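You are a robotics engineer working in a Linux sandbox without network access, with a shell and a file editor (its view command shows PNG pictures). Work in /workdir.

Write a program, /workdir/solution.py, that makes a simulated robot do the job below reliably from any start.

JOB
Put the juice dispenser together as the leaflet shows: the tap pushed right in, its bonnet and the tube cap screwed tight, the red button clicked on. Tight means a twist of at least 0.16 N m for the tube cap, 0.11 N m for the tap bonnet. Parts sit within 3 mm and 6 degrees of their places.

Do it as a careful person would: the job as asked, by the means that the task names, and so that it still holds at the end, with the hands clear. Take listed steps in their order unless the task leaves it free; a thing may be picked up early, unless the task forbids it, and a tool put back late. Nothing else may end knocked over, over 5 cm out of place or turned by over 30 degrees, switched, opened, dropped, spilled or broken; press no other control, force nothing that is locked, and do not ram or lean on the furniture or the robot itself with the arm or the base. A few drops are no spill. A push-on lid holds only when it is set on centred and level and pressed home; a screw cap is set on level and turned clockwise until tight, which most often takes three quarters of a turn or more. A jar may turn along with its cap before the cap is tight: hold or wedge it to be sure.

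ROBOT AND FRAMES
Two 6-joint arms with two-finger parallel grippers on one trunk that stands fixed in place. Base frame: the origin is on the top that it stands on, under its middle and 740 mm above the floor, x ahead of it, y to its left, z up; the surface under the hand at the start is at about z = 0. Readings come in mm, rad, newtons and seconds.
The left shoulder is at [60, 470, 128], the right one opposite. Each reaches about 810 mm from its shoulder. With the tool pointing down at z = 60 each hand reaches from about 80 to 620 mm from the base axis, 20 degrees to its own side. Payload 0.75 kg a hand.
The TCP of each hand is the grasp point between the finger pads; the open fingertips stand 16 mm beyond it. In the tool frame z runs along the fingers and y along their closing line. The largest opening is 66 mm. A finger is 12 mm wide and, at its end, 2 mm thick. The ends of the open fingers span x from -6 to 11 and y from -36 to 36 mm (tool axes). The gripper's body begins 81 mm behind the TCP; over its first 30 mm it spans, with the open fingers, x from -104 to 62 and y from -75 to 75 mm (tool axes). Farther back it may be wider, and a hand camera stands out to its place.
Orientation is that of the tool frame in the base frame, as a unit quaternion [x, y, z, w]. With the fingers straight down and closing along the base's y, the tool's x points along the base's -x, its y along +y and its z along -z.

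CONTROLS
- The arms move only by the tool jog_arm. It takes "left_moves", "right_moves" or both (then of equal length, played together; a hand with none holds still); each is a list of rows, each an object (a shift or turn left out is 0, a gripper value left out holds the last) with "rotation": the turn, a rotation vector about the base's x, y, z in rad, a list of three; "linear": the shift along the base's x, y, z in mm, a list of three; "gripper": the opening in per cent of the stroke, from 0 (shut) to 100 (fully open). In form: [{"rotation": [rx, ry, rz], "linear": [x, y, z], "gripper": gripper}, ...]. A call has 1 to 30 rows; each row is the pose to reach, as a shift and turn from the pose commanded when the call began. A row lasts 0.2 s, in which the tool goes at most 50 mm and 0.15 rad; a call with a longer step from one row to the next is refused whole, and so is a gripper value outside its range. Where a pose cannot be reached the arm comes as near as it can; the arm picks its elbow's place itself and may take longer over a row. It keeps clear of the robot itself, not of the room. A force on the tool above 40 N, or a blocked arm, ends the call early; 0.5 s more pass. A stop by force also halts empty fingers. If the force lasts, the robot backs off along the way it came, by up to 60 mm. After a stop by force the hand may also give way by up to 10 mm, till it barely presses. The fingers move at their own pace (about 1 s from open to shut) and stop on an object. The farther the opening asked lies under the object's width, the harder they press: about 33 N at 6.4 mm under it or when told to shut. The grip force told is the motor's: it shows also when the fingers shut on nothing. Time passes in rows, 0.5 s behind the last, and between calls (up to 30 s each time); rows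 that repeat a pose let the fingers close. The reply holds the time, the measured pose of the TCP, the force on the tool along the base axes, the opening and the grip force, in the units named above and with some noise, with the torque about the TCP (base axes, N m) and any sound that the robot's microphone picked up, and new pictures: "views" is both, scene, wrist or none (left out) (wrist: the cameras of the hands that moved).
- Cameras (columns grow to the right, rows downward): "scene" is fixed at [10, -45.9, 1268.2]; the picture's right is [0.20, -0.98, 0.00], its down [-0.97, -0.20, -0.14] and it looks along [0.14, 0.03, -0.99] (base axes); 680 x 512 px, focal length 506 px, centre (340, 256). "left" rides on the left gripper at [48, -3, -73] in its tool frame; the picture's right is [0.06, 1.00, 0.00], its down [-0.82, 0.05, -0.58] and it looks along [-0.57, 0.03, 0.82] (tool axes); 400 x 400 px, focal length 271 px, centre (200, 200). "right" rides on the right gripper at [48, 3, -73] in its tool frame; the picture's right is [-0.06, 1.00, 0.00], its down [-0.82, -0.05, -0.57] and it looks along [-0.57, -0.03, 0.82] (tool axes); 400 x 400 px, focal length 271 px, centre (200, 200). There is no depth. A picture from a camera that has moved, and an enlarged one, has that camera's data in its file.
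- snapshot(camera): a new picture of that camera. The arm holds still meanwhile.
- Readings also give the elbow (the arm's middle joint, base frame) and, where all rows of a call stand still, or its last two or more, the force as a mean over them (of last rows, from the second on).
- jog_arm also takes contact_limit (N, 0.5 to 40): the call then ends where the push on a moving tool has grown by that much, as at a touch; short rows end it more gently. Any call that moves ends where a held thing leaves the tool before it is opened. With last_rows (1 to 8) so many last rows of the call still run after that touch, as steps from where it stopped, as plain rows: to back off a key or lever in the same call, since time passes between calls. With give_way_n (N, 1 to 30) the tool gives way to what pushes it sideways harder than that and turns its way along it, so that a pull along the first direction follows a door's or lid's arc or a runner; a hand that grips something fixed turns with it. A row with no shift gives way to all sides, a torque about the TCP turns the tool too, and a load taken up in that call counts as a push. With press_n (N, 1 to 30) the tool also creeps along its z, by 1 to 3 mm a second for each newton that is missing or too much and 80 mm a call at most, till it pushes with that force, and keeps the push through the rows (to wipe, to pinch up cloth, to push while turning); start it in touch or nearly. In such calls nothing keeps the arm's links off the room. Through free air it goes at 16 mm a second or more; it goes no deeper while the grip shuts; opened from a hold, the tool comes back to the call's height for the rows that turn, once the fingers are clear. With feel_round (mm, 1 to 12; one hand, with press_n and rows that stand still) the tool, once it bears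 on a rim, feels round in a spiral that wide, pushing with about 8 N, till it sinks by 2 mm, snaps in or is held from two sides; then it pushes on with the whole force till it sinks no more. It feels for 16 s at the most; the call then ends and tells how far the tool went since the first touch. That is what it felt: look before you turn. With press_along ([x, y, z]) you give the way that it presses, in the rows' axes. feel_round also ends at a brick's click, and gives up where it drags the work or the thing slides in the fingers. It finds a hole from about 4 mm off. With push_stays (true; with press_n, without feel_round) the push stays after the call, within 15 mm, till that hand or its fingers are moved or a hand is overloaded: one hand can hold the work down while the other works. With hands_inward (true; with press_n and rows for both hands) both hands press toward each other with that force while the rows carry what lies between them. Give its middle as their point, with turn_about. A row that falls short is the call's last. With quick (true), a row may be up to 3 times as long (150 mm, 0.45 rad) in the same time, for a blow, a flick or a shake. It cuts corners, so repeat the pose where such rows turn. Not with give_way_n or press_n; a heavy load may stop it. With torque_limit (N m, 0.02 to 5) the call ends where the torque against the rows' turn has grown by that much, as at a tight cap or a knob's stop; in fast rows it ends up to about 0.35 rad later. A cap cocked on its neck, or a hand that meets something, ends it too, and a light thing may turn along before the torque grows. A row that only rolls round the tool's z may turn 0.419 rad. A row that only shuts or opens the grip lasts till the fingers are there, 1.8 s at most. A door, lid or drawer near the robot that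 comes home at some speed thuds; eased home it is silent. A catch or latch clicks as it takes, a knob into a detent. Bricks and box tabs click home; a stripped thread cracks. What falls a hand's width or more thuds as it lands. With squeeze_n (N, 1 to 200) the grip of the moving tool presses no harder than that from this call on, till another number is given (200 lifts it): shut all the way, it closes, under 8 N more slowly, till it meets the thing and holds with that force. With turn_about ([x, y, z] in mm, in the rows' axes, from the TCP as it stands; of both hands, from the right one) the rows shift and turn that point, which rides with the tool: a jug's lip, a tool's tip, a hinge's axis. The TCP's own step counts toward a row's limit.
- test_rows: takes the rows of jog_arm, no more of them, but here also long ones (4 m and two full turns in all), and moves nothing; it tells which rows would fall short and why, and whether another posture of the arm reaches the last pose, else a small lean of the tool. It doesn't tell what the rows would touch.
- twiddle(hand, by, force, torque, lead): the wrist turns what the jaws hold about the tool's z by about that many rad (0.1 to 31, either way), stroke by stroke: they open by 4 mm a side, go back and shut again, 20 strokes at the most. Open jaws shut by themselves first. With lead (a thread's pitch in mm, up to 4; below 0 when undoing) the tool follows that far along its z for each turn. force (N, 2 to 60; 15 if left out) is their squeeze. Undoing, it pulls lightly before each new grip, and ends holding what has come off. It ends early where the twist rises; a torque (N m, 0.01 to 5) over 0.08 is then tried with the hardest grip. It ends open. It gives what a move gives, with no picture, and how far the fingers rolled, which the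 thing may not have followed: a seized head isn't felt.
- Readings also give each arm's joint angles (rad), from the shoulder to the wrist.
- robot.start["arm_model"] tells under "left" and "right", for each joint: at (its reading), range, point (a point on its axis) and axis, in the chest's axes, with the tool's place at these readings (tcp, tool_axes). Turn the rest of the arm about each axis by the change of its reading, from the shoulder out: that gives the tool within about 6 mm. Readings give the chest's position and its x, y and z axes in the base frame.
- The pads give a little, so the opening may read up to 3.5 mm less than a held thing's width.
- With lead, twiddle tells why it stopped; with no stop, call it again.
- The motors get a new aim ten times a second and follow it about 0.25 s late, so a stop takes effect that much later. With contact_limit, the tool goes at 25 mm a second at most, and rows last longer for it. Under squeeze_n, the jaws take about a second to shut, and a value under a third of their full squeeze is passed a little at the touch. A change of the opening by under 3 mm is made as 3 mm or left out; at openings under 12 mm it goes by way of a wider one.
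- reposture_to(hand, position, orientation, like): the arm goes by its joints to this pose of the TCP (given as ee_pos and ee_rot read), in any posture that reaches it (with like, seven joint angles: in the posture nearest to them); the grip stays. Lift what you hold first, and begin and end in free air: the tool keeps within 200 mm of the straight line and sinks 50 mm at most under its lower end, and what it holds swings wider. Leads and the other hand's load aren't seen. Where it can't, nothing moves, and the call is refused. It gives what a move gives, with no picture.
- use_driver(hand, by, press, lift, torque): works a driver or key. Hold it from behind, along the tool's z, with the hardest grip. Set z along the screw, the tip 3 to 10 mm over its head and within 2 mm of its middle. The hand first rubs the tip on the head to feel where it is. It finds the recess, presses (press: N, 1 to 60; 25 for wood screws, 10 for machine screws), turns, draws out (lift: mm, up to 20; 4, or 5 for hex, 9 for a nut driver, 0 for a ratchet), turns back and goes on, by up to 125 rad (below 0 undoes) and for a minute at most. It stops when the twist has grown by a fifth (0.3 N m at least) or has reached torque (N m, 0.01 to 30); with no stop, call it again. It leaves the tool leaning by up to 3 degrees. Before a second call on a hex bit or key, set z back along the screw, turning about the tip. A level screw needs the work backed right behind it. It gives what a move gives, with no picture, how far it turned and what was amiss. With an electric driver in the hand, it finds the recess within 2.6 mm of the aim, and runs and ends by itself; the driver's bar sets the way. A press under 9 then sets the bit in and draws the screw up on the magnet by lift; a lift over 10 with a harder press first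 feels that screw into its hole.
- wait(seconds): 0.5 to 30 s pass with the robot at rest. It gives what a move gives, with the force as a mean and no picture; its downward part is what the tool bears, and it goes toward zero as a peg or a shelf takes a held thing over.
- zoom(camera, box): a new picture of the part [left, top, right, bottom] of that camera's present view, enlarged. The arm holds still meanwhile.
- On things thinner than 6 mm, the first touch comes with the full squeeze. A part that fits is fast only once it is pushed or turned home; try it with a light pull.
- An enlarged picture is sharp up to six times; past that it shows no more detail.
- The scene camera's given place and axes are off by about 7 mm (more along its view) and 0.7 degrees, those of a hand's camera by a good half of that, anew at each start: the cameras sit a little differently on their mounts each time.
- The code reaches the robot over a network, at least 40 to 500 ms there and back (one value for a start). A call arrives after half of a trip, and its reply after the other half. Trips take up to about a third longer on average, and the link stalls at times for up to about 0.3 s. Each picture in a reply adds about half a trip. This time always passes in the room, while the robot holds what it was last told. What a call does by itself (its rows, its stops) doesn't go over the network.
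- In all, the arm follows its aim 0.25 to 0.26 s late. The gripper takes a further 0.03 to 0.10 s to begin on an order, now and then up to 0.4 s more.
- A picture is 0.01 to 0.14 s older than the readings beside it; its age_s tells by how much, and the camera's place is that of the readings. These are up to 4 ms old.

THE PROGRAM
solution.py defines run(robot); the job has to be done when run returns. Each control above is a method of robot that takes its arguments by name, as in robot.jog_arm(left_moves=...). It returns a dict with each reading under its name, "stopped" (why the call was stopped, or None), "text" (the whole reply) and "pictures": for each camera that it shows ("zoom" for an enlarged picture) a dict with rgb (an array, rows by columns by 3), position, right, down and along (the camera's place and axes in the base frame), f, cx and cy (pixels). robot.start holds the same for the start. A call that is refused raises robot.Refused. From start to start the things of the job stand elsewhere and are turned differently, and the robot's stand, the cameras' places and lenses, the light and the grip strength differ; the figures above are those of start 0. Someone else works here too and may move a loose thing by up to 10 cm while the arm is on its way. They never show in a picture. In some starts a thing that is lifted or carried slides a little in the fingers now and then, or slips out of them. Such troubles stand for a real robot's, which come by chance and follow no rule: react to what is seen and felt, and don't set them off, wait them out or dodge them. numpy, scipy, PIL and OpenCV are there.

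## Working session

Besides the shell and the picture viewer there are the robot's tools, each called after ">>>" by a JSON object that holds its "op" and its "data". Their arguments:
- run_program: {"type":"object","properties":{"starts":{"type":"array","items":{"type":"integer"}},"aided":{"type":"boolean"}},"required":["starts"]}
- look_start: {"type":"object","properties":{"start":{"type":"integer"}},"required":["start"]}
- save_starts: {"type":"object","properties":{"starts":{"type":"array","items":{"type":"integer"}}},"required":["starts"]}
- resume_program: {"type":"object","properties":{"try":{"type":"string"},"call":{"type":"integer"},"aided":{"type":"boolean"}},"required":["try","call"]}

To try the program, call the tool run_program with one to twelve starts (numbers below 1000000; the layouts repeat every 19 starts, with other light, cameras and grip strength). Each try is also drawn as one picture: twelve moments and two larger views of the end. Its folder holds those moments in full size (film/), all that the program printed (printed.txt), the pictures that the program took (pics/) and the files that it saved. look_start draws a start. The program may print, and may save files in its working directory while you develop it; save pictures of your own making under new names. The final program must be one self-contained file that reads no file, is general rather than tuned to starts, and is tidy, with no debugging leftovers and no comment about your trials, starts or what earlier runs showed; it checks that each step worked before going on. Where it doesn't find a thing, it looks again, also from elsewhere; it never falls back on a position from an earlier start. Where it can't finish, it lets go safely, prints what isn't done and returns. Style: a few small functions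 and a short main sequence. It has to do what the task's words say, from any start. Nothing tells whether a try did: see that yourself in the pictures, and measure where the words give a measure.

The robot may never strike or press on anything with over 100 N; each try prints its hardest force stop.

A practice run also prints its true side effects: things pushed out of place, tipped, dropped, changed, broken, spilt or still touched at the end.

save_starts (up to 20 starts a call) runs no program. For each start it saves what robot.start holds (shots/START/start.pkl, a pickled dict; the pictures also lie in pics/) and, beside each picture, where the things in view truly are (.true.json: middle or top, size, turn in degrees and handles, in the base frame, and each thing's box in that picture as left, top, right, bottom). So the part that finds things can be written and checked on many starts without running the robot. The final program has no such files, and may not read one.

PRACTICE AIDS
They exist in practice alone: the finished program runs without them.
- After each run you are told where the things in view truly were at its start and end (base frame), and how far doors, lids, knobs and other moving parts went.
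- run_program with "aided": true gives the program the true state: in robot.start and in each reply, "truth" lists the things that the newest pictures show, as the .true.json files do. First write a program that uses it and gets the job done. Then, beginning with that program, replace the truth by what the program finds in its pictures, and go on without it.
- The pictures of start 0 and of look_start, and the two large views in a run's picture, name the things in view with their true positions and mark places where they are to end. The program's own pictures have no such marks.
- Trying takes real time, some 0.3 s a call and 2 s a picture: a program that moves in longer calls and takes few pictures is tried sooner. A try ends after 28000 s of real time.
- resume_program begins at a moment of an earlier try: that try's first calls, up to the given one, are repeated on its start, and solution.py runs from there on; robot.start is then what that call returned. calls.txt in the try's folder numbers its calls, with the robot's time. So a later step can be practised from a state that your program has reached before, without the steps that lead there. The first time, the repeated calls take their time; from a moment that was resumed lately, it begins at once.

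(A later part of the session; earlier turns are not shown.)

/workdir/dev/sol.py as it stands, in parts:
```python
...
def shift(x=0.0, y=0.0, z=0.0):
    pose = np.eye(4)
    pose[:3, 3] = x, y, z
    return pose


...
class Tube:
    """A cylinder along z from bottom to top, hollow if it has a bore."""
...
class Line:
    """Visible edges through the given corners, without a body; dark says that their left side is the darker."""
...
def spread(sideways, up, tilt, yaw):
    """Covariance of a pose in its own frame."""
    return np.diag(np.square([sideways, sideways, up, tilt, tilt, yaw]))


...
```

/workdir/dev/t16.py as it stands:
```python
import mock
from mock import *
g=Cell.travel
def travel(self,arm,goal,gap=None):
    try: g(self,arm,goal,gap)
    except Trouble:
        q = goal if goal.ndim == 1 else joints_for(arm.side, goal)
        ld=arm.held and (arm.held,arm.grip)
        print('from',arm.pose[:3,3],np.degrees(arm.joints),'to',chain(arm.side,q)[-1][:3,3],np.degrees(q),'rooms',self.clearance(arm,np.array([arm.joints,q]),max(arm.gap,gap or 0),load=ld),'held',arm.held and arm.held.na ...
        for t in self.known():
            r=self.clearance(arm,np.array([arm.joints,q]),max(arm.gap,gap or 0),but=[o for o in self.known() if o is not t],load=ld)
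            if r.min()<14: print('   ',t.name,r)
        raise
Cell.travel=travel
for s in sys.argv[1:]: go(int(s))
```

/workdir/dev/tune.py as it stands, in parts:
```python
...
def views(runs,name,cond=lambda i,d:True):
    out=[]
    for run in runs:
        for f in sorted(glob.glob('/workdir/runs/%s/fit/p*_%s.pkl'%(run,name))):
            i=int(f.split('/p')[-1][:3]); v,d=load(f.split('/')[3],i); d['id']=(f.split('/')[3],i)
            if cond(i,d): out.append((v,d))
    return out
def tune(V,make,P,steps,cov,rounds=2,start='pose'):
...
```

```bash
cd /workdir/dev; ./lg 068_start4 "STEP 5" END | cut -c1-210 | head -120
```

```text
=== STEP 5 push the tap in #437 t815
> fetch tap #437 t815
-> pick left tap #437 t815
 fit 92 rest ok l tap score 0.50 n 190 sur 0.1 moved [-0. -0.5 0.2 -0.3 0. -0. ] vs truth [-0.2 -0.8 2.3 -0.2 0. 0. ]
 fit 93 rest ok l tap score 0.46 n 200 sur 0.1 moved [0.1 -0.2 0.1 -0.1 0. 0. ] vs truth [-0.1 -1. 2.4 -0.3 0. 0. ]
 fit 94 held ok l tap score 0.59 n 219 sur 1.8 moved [1.5 -1.6 -1.8 0.6 0.2 1.5] vs truth [2.5 -2.7 -1.1 6.2 -0. 2. ]
 [0.22, 0.45, 0.59, 0.51, 0.19, 0.18]
> insert left #461 t846
 fit 95 held ok l tap score 0.58 n 212 sur 0.3 moved [0. 0. 0. 0. -0. -0.] vs truth [1.9 0.8 -0.6 0.3 -0.8 0.8]
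 [0.58, 0.59, 0.6, 0.6, 0.6, 0.6]
 fit 96 rest FAIL l stand score 0.00 n 0 sur -1.0 moved [0. 0. 0. -0. 0. -0.] vs truth [0.3 1.2 -1.2 0. 0.4 0.5]
 fit 97 rest ok l tank score 0.63 n 10 sur 0.6 moved [0.2 0.7 -0.3 0. 0. 0.5] vs truth [1. 0.7 -1.4 0. 0.4 0.9]
 fit 98 held ok l tap score 0.58 n 190 sur 0.4 moved [-0. -0. -0. -0. 0. 0.] vs truth [2.1 0.7 -0.3 -0. 0.5 0.9]
 [0.58, 0.59, 0.6, 0.6, 0.6, 0.59]
 fit 99 rest FAIL l stand score 0.00 n 0 sur -1.0 moved [0. -0. 0. 0. -0. -0.] vs truth [0.3 1.2 -1.2 0. 0.4 0.4]
 fit 100 rest ok l tank score 0.62 n 36 sur 2.0 moved [0.1 -0. -1.5 0.2 0.1 0.5] vs truth [0.8 1.6 -2.4 0.3 0.4 -0.6]
-> enter left #470 t870
-< enter True
> release left #513 t919
> is_seated left tap #516 t924
 fit 101 rest ok l stand score 0.65 n 294 sur 1.2 moved [-0.1 0.4 -0.1 0.2 -0.2 -0.1] vs truth [0.2 1.6 -1.3 0.3 0.2 0.4]
 fit 102 rest ok l tank score 0.40 n 128 sur 1.4 moved [0.6 1.9 0.3 0.1 -0. -0.5] vs truth [1.6 1.8 -0.9 0.1 0.4 -1. ]
 fit 103 rest ok l tap score 0.55 n 109 sur 1.3 moved [-0.2 -0.4 -2.1 1.8 2.7 0.4] vs truth [2.4 1.1 -1.7 2.8 2.2 0.1]
 fit 104 rest ok l stand score 0.46 n 376 sur 1.3 moved [0.7 0.5 0.6 -0. -0.2 0.2] vs truth [0.9 1.7 -0.6 0.1 0.2 0.6]
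 fit 105 rest ok l tank score 0.33 n 222 sur 1.0 moved [0.3 0.2 0.4 -0.2 -0. -0.2] vs truth [1.8 1.5 -0.7 -0.1 0.4 -1.2]
 fit 106 rest ok l tap score 0.53 n 128 sur 1.1 moved [-0.2 0.6 1.7 -0.5 -0.6 -0.3] vs truth [2.3 1.6 0.2 2.2 1.6 -0.3]
 fit 107 rest ok l stand score 0.62 n 299 sur 1.6 moved [0.6 0.4 0.2 0.3 -0.3 0. ] vs truth [0.9 1.7 -0.9 0.3 0. 0.5]
 fit 108 rest ok l tank score 0.35 n 282 sur 1.2 moved [0.6 0.6 0.1 0.2 0.1 -0. ] vs truth [2.3 2. -1. 0.2 0.5 -1.3]
 fit 109 rest ok l tap score 0.40 n 106 sur 0.9 moved [0.1 0.6 -0.3 -0.1 -0.2 -0.4] vs truth [2.2 2. -0.4 2.1 1.5 -0.6]
 misfit [3.5 0. 2.4]
 TRUTH tap [154.0, 48.0, 150.0] yaw -85.0 tilt 1 [122.0, 179.0] in seat [0.3 -0.2 -2.7 0. 0. 0. ]
< is_seated False
> recover #523 t949
 fit 110 rest ok l tap score 0.62 n 104 sur 1.5 moved [-0.4 0.4 -1.7 3.5 2.7 2.1] vs truth [1.7 2.1 -2. 5.6 4.2 1.5]
 fit 111 rest ok l tap score 0.48 n 122 sur 1.0 moved [0.2 0.4 1.2 -0.7 -0.4 0. ] vs truth [2. 2.3 -0.7 4.9 3.8 1.5]
 fit 112 rest FAIL l tap score 0.38 n 139 sur 1.0 moved [-1.2 0.1 0.2 -0. 0.2 -0.1] vs truth [0.6 2.3 -0.6 4.9 4. 1.4]
=== STEP 5 push the tap in #540 t1003
> is_seated left tap #540 t1003
 fit 113 rest ok l stand score 0.57 n 393 sur 1.1 moved [0. 0.9 0.4 0.2 -0.1 0.1] vs truth [0.5 2.1 -0.8 0.3 0.2 0.5]
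 fit 114 rest ok l tank score 0.37 n 241 sur 1.7 moved [0.7 2. 0.6 0. -0. 1. ] vs truth [1.8 1.9 -0.5 0.1 0.3 0.4]
 fit 115 rest ok l tap score 0.63 n 112 sur 0.6 moved [0.3 -0.2 -1.4 0.5 0.9 0.3] vs truth [2. 2.2 -2.3 5.4 4.7 1.8]
 fit 116 rest ok l stand score 0.55 n 442 sur 1.0 moved [0.2 0.3 0.3 0.1 -0.2 0.1] vs truth [0.6 1.6 -0.8 0.2 0.1 0.6]
 fit 117 rest ok l tank score 0.38 n 265 sur 1.3 moved [-0.5 0.2 0.3 -0.1 -0.3 -0. ] vs truth [1.1 1.4 -0.8 0. 0. 0.4]
 fit 118 rest ok l tap score 0.43 n 114 sur 1.2 moved [-1.5 0.2 1.6 -0.2 -0.4 -0.2] vs truth [0.6 2.2 -0.5 5.2 4.3 1.5]
 fit 119 rest ok l stand score 0.50 n 394 sur 1.0 moved [0.5 0.4 0.1 -0. -0.1 0.1] vs truth [1. 1.7 -0.9 0.1 0.2 0.6]
 fit 120 rest ok l tank score 0.37 n 251 sur 0.4 moved [0.2 -0.1 -0.3 0. 0. 0.1] vs truth [1.4 1.3 -1.3 0.1 0.3 0.4]
 fit 121 rest ok l tap score 0.42 n 142 sur 0.2 moved [-0. -0.1 -0.1 -0.1 0.1 -0.1] vs truth [0.9 2.2 -0.7 5. 4.4 1.5]
 misfit [2.5 -0.7 6.5]
 TRUTH tap [154.0, 48.0, 150.0] yaw -85.0 tilt 1 [122.0, 179.0] in seat [0.3 -0.2 -2.7 0. 0. 0. ]
< is_seated False
> fetch tap #548 t1032
-> pick left tap #548 t1032
 fit 122 rest FAIL l tap score 0.39 n 205 sur 1.0 moved [0.7 -4.5 0.2 -0.4 0.4 4.3] vs truth [-1.7 1.1 0.1 4.9 4.4 3.8]
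XXXX pick raised: the tap is not where it was ['pick', 'spot']
> recover #551 t1041
XXXX recover raised: x ['recover']
> recover #551 t1041
XXXX recover raised: x ['recover']
> recover #551 t1041
XXXX recover raised: x ['recover']
CHECKPOINT ck15 call 551
```

```bash
cd /workdir/dev; cat fits.py tune.py rect.py; python3 fits.py 068_start4 "[103,106,109,110,111,112,92,94,98]" 3 560; (timeout 560 python3 t16.py 1 3 6 7 9 > m1.txt 2>&1 &) ; (timeout 560 python3 t16.py 11 16 17 18 > m2.txt 2>&1 &)
```

```text
import sys,glob,cv2,numpy as np
run,idx=sys.argv[1],eval(sys.argv[2]); cols=int(sys.argv[3]) if len(sys.argv)>3 else 3; size=int(sys.argv[4]) if len(sys.argv)>4 else 500
run=sorted(glob.glob('/workdir/runs/*'+run+'*'))[-1]
ims=[]
for i in idx:
    f=glob.glob(run+'/fit/%03d_*'%i)
    if not f: continue
    im=cv2.imread(f[0]); h,w=im.shape[:2]; im=im[:,(w-h)//2:(w+h)//2] if w>h and len(sys.argv)<6 else im
    im=cv2.resize(im,(size*im.shape[1]//im.shape[0],size),interpolation=cv2.INTER_AREA); cv2.putText(im,f[0].split('/')[-1][:-4],(3,size-6),0,.5,(0,255,255),1,cv2.LINE_AA); ims.append(im)
w=max(i.shape[1] for i in ims); ims=[np.pad(i,((0,0),(0,w-i.shape[1]),(0,0))) for i in ims]; cols=min(cols,len(ims))
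while len(ims)%cols: ims.append(ims[0]*0)
cv2.imwrite('/workdir/pics/a.png',np.vstack([np.hstack(ims[i:i+cols]) for i in range(0,len(ims),cols)]))
from rect import *
def views(runs,name,cond=lambda i,d:True):
    out=[]
    for run in runs:
        for f in sorted(glob.glob('/workdir/runs/%s/fit/p*_%s.pkl'%(run,name))):
            i=int(f.split('/p')[-1][:3]); v,d=load(f.split('/')[3],i); d['id']=(f.split('/')[3],i)
            if cond(i,d): out.append((v,d))
    return out
def tune(V,make,P,steps,cov,rounds=2,start='pose'):
    poses=[Fit(v,make(**P),d[start],cov(d),5).pose for v,d in V]
    def score(P):
        m=make(**P); return np.mean([Fit(v,m,p,cov(d),2).score for (v,d),p in zip(V,poses)])
    for r in range(rounds):
        for k,h in steps.items():
            a,b,c=[score({**P,k:P[k]+s*h}) for s in(-1,0,1)]
            P[k]=round(P[k]+h*(np.clip(.5*(a-c)/(a-2*b+c),-1,1) if a-2*b+c<0 else np.sign(c-a)),2)
        print({k:float(x) for k,x in P.items()},'%.3f'%score(P),flush=True)
    return P
import sys,glob,pickle
from dbg import *
def load(run,i):
    d=pickle.load(open(glob.glob('/workdir/runs/%s/fit/p%03d_*.pkl'%(run,i))[0],'rb'))
    v=View.__new__(View); v.rgb=d['rgb']; v.f=d['f']; v.centre=d['centre']; v.size=np.array(v.rgb.shape[1::-1]); v.mask=d['mask'].astype(np.uint8); v.maps=None
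    v.image=cv2.GaussianBlur(16*np.sqrt(v.rgb.astype(np.float32)+8),(0,0),0.7); v.blockers=[(MODELS[n],p) for n,p in d['blockers']]
    return v,d
def rectify(v,pose,x0,x1,y0,y1,z,k=6,gamma=.5,tick=5):
    x,y=np.meshgrid(np.arange(x0,x1,1/k),np.arange(y1,y0,-1/k)); uv=v.pixels(apply(pose,np.stack([x,y,0*x+z],-1))).astype(np.float32)
    im=cv2.remap(((v.rgb/255.)**gamma*255).astype(np.uint8),uv,None,cv2.INTER_CUBIC)
    for a in range(int(np.ceil(x0/tick))*tick,int(x1),tick):
        for b in range(int(np.ceil(y0/tick))*tick,int(y1),tick): cv2.circle(im,(int((a-x0)*k),int((y1-b)*k)),1,(255,0,0) if a%10 or b%10 else (0,255,0),-1)
        if a%(2*tick)==0: cv2.putText(im,str(a),(int((a-x0)*k)-8,10),0,.35,(255,0,255))
    for b in range(int(np.ceil(y0/tick/2))*tick*2,int(y1),2*tick): cv2.putText(im,str(b),(0,int((y1-b)*k)+3),0,.35,(255,0,255))
    return im
def sheet(ims,cols,name='a'):
    h=max(i.shape[0] for i in ims); w=max(i.shape[1] for i in ims); ims=[np.pad(i,((0,h-i.shape[0]),(0,w-i.shape[1]),(0,0))) for i in ims]
    while len(ims)%cols: ims.append(ims[0]*0)
    cv2.imwrite('/workdir/pics/%s.png'%name,np.vstack([np.hstack(ims[i:i+cols]) for i in range(0,len(ims),cols)])[...,::-1])
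```

View /workdir/pics/a.png

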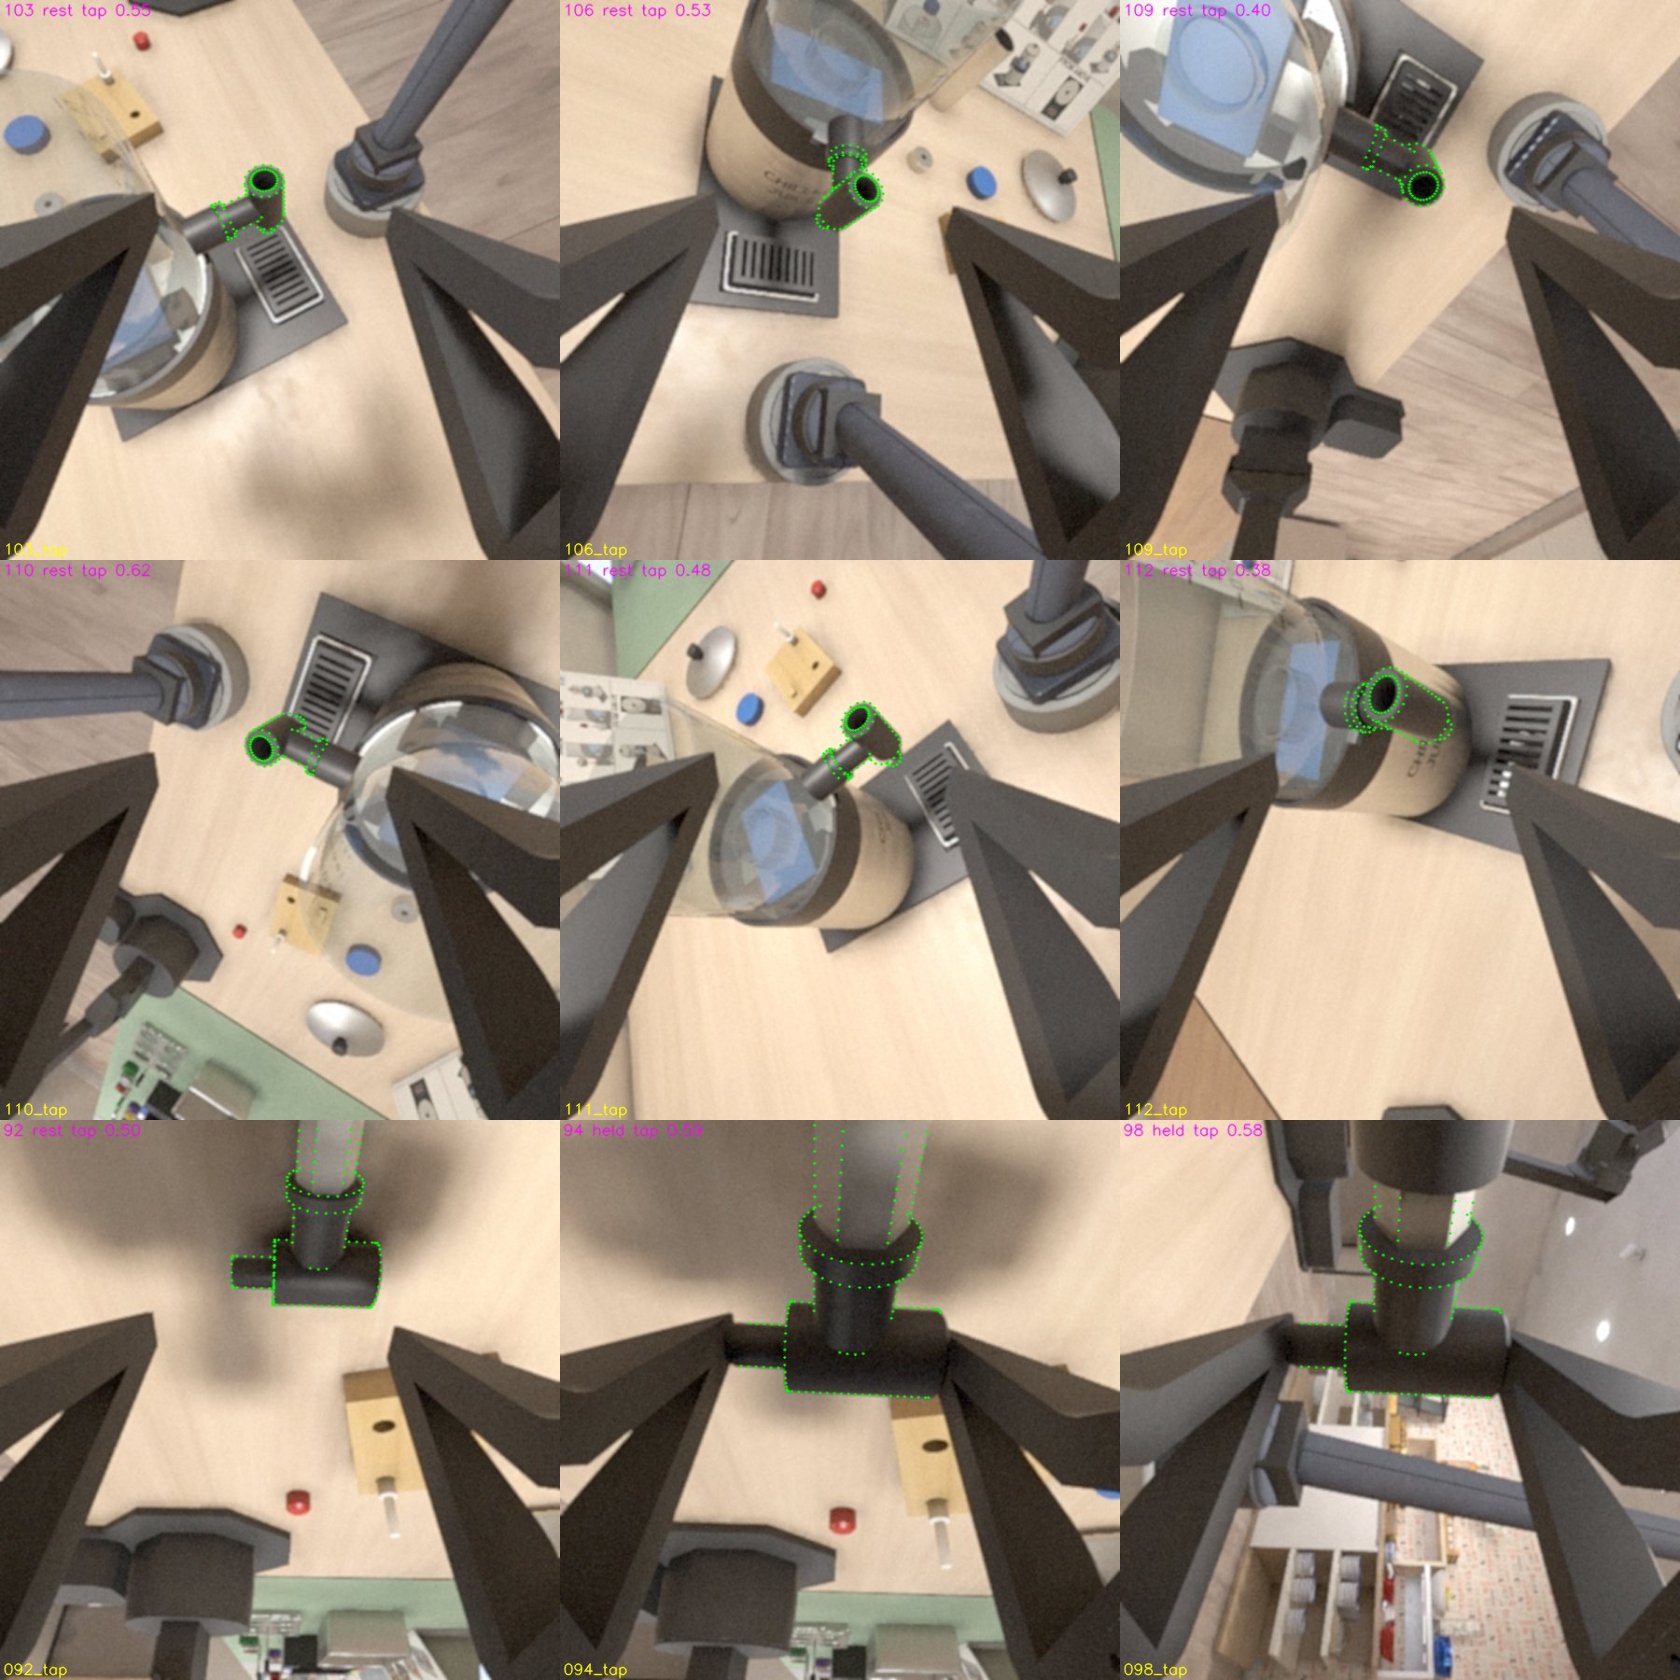

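```bash
cd /workdir/dev; ./lg 068_start4 "STEP 1 " "STEP 2" all | cut -c1-170 | head -90; ./lg 068_start4 "STEP 0" "STEP 1 " | grep -E "TRUTH|misfit"
```

```text
=== STEP 1 fit the drip grid #100 t256
> fetch grid #100 t256
-> pick left grid #100 t256
 . #101 t263 jog_ l 26 g66 [212.4 126.8 88.6] F [-1. -2. 3.] M [0.15, 0.07, 0.09] gap 66.0 
 . #102 snapshot left
 fit 25 rest ok l grid score 0.60 n 366 sur 0.4 moved [-0.9 -0.1 -0.4 -0. 0. -0.2] vs truth [-1.7 -2.4 -0.3 0. 0. 0.4]
 . #103 t265 jog_ l 4 [212.5 123.4 56.1] F [-0. -1. 2.] M [0.19, -0.04, 0.03] gap 66.0 
 . #104 t266 jog_ l 1 [212.2 123.8 53.3] F [-0. 3. 1.] M [0.14, -0.04, 0.02] gap 66.0 
 . #105 t267 jog_ l 1 [213. 122. 52.3] F [-2. 7. 0.] M [-0.06, -0.01, -0.06] gap 66.0 
 . #106 snapshot left
 fit 26 rest ok l grid score 0.63 n 440 sur 0.8 moved [0.3 0.2 -0.3 -0. -0.3 0. ] vs truth [-1.4 -2.1 -0.6 0. -0.2 0.4]
 . #107 t269 jog_ l 3 [213.6 119.5 34. ] F [0. -1. 2.] M [0.17, -0.02, 0.01] gap 66.0 
 . #108 t270 jog_ l 1 [213.4 121.7 30. ] F [0. -1. 2.] M [0.18, 0.07, 0.08] gap 66.0 
 . #109 t271 jog_ l 1 [213.8 121.3 27.9] F [-0. -0. 2.] M [0.14, 0.03, 0.12] gap 66.0 
 . #110 t272 jog_ l 1 g0 [213.4 121.2 27.6] F [0. -2. 6.] M [0.01, -0.05, 0.03] gap 44.7 
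 . #111 t274 jog_ l 5 [213.1 121.1 65.8] F [-0. 0. -4.] M [-0.2, -0.05, -0.08] gap 44.7 
 . #112 snapshot left
 fit 27 held ok l grid score 0.64 n 397 sur 0.5 moved [0.3 0.2 -0.2 -0. -0.2 0. ] vs truth [-1.3 -1.4 -0.7 -0.1 -0.8 0.4]
 [0.57, 0.64, 0.64, 0.43, 0.26, 0.27]
> insert left #112 t274
 . #113 t282 jog_ l 30 [238. 58.5 92.4] F [2. -1. 2.] M [0.15, 0.04, -0.04] gap 44.7 
 . #114 t285 jog_ l 10 [286.9 35.7 79.3] F [1. -1. 3.] M [0.2, 0.1, -0.08] gap 44.7 
 . #115 t286 jog_ l 2 [291.7 29.8 82.3] F [-4. 5. -1.] M [0.01, -0.1, 0.02] gap 44.7 
 . #116 t288 jog_ l 2 [290.3 20.8 81.9] F [-5. 6. -1.] M [-0.09, -0.15, 0.05] gap 44.7 
 . #117 snapshot left
 fit 28 held ok l grid score 0.56 n 397 sur 0.5 moved [0. 0.4 -0.1 0.1 -0. 0.1] vs truth [1. 2.3 -1. 0.4 -0.3 -0. ]
 [0.53, 0.56, 0.55, 0.24, 0.25, 0.31]
 fit 29 rest ok l stand score 0.81 n 127 sur 0.6 moved [-0.1 0.2 0. 0. 0.1 -0. ] vs truth [0.7 2.3 0.3 0.3 0.1 -0.2]
 . #118 t290 jog_ l 4 [288.8 33.6 63.6] F [1. -2. 3.] M [0.14, 0.06, -0.1] gap 44.7 
 . #119 t292 jog_ l 2 [291.1 33.1 64.7] F [-3. 6. 0.] M [0.01, 0.05, -0.02] gap 44.7 
 . #120 snapshot left
 fit 30 held ok l grid score 0.58 n 397 sur 1.5 moved [0.1 -1.2 -0. -0.2 0.1 -0.1] vs truth [0.5 1.2 -1.2 0.5 0.4 -0. ]
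 [0.53, 0.58, 0.57, 0.37, 0.28, 0.33]
 fit 31 rest ok l stand score 0.78 n 97 sur 0.5 moved [-0.1 0.2 0.2 0. -0. 0. ] vs truth [0.7 2.3 0.4 0.2 -0. -0.1]
-> enter left #120 t292
 . #121 t294 jog_ l 2 [290.2 33.9 63.4] F [1. -0. 2.] M [0.1, 0.09, -0.09] gap 44.7 
 . #122 t295 jog_ l 3 [291.6 33. 56. ] F [-2. 2. 2.] M [0.15, 0.1, -0.11] gap 44.7 
 . #123 t297 jog_ l 5 [295.2 29.7 49. ] F [1. -0. 6.] M [0.2, -0.03, -0.09] gap 44.7 
-< enter False
 . #124 t298 jog_ l 3 [296.8 29.6 49.5] F [0. 1. -1.] M [0.11, 0.09, -0.05] gap 44.7 
 . #125 t300 jog_ l 3 [295.2 29.2 66. ] F [0. 0. -4.] M [-0.13, -0.08, 0.1] gap 44.7 
 . #126 t301 jog_ l 2 [292.1 32.8 61.1] F [5. -6. -2.] M [0.16, 0.09, -0.07] gap 44.7 
 . #127 snapshot left
 fit 32 held ok l grid score 0.60 n 397 sur 1.2 moved [-0.1 -0. -0.1 0. 0.1 -0. ] vs truth [0.9 1.1 -1.6 0.3 0.1 0. ]
 [0.6, 0.61, 0.57, 0.37, 0.27, 0.33]
 fit 33 rest ok l stand score 0.76 n 99 sur 0.4 moved [0. 0.1 0.2 -0. 0. 0. ] vs truth [0.8 2.2 0.5 0.2 0. -0.1]
-> enter left #127 t301
 . #128 t304 jog_ l 2 [290.8 31.2 66. ] F [-1. -0. -4.] M [-0.08, -0.11, 0.06] gap 44.7 
 . #129 t305 jog_ l 3 [288.5 33.6 59.5] F [1. -1. 2.] M [0.15, 0.05, -0.1] gap 44.7 
 . #130 t306 jog_ l 1 [290. 34.2 54.7] F [0. 0. 4.] M [0.14, 0.09, -0.11] gap 44.7 
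 . #131 t307 jog_ l 1 [290.3 34.1 54.7] F [0. -2. 2.] M [0.14, 0.13, -0.07] gap 44.7 
 . #132 t308 jog_ l 1 [290.8 34.5 54.3] F [-1. 3. 0.] M [-0.05, -0.02, 0.05] gap 44.7 
 . #133 t309 jog_ l 1 [290.9 34.5 54.3] F [-1. 2. 1.] M [-0.08, -0.01, 0.04] gap 44.7 
 . #134 t310 jog_ l 1 [291.7 35.3 53. ] F [-2. 5. 0.] M [-0.05, -0.04, 0.09] gap 44.7 
 . #135 t311 jog_ l 1 [291.5 35.5 52.5] F [-3. 5. 1.] M [-0.04, -0.15, 0.05] gap 44.7 
 . #136 t312 jog_ l 1 [290.4 34. 53.8] F [-3. 3. 1.] M [0.08, 0.06, -0.04] gap 44.7 
 . #137 t312 jog_ l 1 [290.9 34.2 53.7] F [-1. 2. 0.] M [0.08, 0.16, -0.05] gap 44.7 
 . #138 t313 jog_ l 1 [291.3 33.9 54.1] F [-3. 4. 0.] M [-0.02, -0.04, 0.06] gap 44.7 
 . #139 t315 jog_ l 5 [291.4 34.4 45.1] F [2. -2. 1.] M [0.08, 0.16, -0.07] gap 44.7 
 . #140 t316 jog_ l 3 [291.8 33.8 39.7] F [-2. 3. 2.] M [0.1, 0.12, -0.12] gap 44.7 
 . #141 t318 jog_ l 2 [292.2 33.6 38.8] F [-2. 3. 2.] M [0.15, 0.09, -0.13] gap 44.7 
 . #142 t319 jog_ l 2 [293.2 32.2 38.3] F [-2. 2. 2.] M [0.08, 0.15, -0.03] gap 44.7 
 . #143 t320 jog_ l 2 [293.1 31.6 37.7] F [-1. 2. 4.] M [0.24, 0.19, -0.19] gap 44.7 
 . #144 t321 jog_ l 2 [293.3 30.7 37.9] F [-1. 1. 4.] M [0.1, 0.02, -0.02] gap 44.7 
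 . #145 t322 jog_ l 2 [293.2 30.6 37.7] F [1. -2. 7.] M [0.2, 0.32, -0.2] gap 44.7 
-< enter True
> release left #145 t322
 . #146 t323 jog_ l 2 [293.1 30.4 37.8] F [1. -2. 4.] M [0.28, 0.2, -0.2] gap 44.7 
 . #147 t324 jog_ l 1 g56 [294. 30.1 38.1] F [2. -4. 1.] M [0.12, 0.1, -0.13] gap 55.8 
 . #148 t326 jog_ l 4 [294.1 30.6 65.6] F [-1. 0. -4.] M [-0.13, -0.11, 0.14] gap 55.8 
> withdraw right #148 t326
> is_seated left grid #148 t326
 . #149 t328 jog_ l 5 g66 [268.7 42.1 170.2] F [1. -1. -3.] M [-0.11, -0.03, 0.06] gap 65.7 
 . #150 snapshot left
 fit 34 rest ok l stand score 0.76 n 275 sur 0.5 moved [-0. 0.2 0. 0. 0.1 0. ] vs truth [0.8 2.3 0.3 0.2 0.1 -0.1]
 fit 35 rest ok l grid score 0.63 n 259 sur 1.7 moved [-1.2 1.5 0.1 1.2 4.3 0.6] vs truth [-0.2 3. -0.5 2.1 3.3 0.8]
 . #151 t336 jog_ l 30 g66 [226.8 62.4 101.2] F [-0. -1. 3.] M [0.04, 0.02, 0.04] gap 65.7 
 . #152 t342 jog_ l 30 g66 [191.6 25.1 114. ] F [0. -1. 2.] M [-0.04, 0.08, -0.15] gap 65.7 
 . #153 t343 jog_ l 1 g66 [191.5 25.3 113.8] F [1. -1. 1.] M [-0.07, 0.07, -0.2] gap 65.7 
 . #154 snapshot left
 fit 36 rest ok l stand score 0.72 n 203 sur 0.5 moved [-0.1 0.2 -0.2 -0.1 -0. 0.1] vs truth [0.8 2.1 0.1 0.2 0. -0.1]
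 fit 37 rest ok l grid score 0.44 n 278 sur 1.7 moved [0.3 -0.2 -1. -0.5 -1.2 0.3] vs truth [0.1 2.7 -1.5 1.6 2. 1. ]
 . #155 t348 jog_ l 13 g66 [245.1 -57.6 175. ] F [-1. 10. -2.] M [-0.09, -0.11, -0.08] gap 65.7 
 . #156 snapshot left
 fit 38 rest ok l stand score 0.67 n 285 sur 1.5 moved [0.4 0.3 0.2 0.3 -0.1 0.2] vs truth [1.2 2.4 0.4 0.5 -0.1 0. ]
 fit 39 rest ok l grid score 0.56 n 253 sur 0.6 moved [-0.4 -0.4 0.1 0. 0.1 -0. ] vs truth [-0.1 2.4 -1.3 1.6 2.1 0.9]
 misfit [3.7 -1. 2.7]
 TRUTH grid [293.0, -6.0, 21.0] yaw -88.0 tilt 0 [10.0, 31.0] in seat [2.4 2.7 0. 0. 0. -0. ]
< is_seated False
> recover #156 t348
 misfit [1.1 -0.8 0.8]
 TRUTH pan [290.0, -4.0, 14.0] yaw 92.0 tilt 0 [6.0, 22.0] in seat [0.3 -0.3 0. 0. 0. 180. ]
```

```bash
cd /workdir/dev; cat m1.txt m2.txt; cat > t21.py <<'E'
from tune import *
V=views(['067_start*','068_start*'],'tank',lambda i,d: not d['held'])
def make(h,r,out,hx,hh): return [Tube(65, 0, 120, 62, drawn='top', opaque=False), Tube(65, 0, 3, opaque=False),Tube(25.3, 3, 21, 21.1, drawn='top', opaque=False),Tube(r, -out, -63, place=shift(z=h) @ ALONG_Y),Line([hx * c + (0, -out-.1, h+hh) for c in HEXAGON], dark=True)]
print(len(V))
for v,d in V[::3]:
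    e=inv(d['pose'])[:3,3]; print(d['id'],e,end='; ')
tune(V[::2],make,dict(h=22,r=12.9,out=87.3,hx=9.9,hh=0),dict(h=.7,r=.4,out=.5),lambda d:spread(2,2,.01,.03),rounds=3)
E
timeout 500 python3 t21.py
```

```text
1 14s pan:r lean 32 q6 94 sl 0.50 | grid:r lean 32 q6 -84 sl 0.60 | block:l lean 24 q6 153 sl 0.27 | d d d | tank:l lean 16 q6 142 sl 0.45 | !!!! push the tap in: no arm can move the tap as needed (line ['fit', 'fetch', 'move'])
11 33s pan:l lean 32 q6 110 sl 0.37 | grid:l lean 32 q6 113 sl 0.43 | block:l lean 24 q6 129 sl 0.58 | d d | tank:l lean 8 q6 -16 sl 0.50 | tap:r lean 16 ->(80,-160) tap:l lean 24 q6 74 sl 0.30 | plunger:r lean 16 q6 146 sl 0.40 | bonnet:r lean 16 q6 -147 sl 0.38 | rolls 126..40 | button:r lean 16 q6 145 sl 0.41 | tube:r lean 40 q6 -153 sl 0.27 | cap:r lean 32 q6 -147 sl 0.38 | rolls 160..-160 | rolls 126..40 | lid:r lean 40 q6 142 sl 0.40 |
35
('068_start4', 79) [ 34.6  58.7 255.4]; ('068_start4', 89) [-124.4   83.6  283.7]; ('068_start4', 100) [-71.7 -60.8  17.7]; ('068_start4', 108) [ 63.4 -56.  245.2]; ('068_start4', 120) [ -59.6 -242.6  179.2]; ('068_start9', 63) [ -7.2  19.1 309.8]; ('068_start9', 73) [-115.9 -149.5   16.5]; ('068_start9', 81) [ -81.2 -241.7  189. ]; ('068_start9', 149) [ 27.5 -15.8 339.5]; ('068_start9', 157) [ 68.1 -44.1 322.8]; ('068_start9', 218) [ 18.7 -50.2 293.6]; ('068_start9', 226) [127.3 -89.2 320. ]; {'h': 22.15, 'r': 12.92, 'out': 87.8, 'hx': 9.9, 'hh': 0.0} 0.500
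{'h': 21.83, 'r': 12.8, 'out': 87.58, 'hx': 9.9, 'hh': 0.0} 0.500
{'h': 22.08, 'r': 12.8, 'out': 87.33, 'hx': 9.9, 'hh': 0.0} 0.499
```

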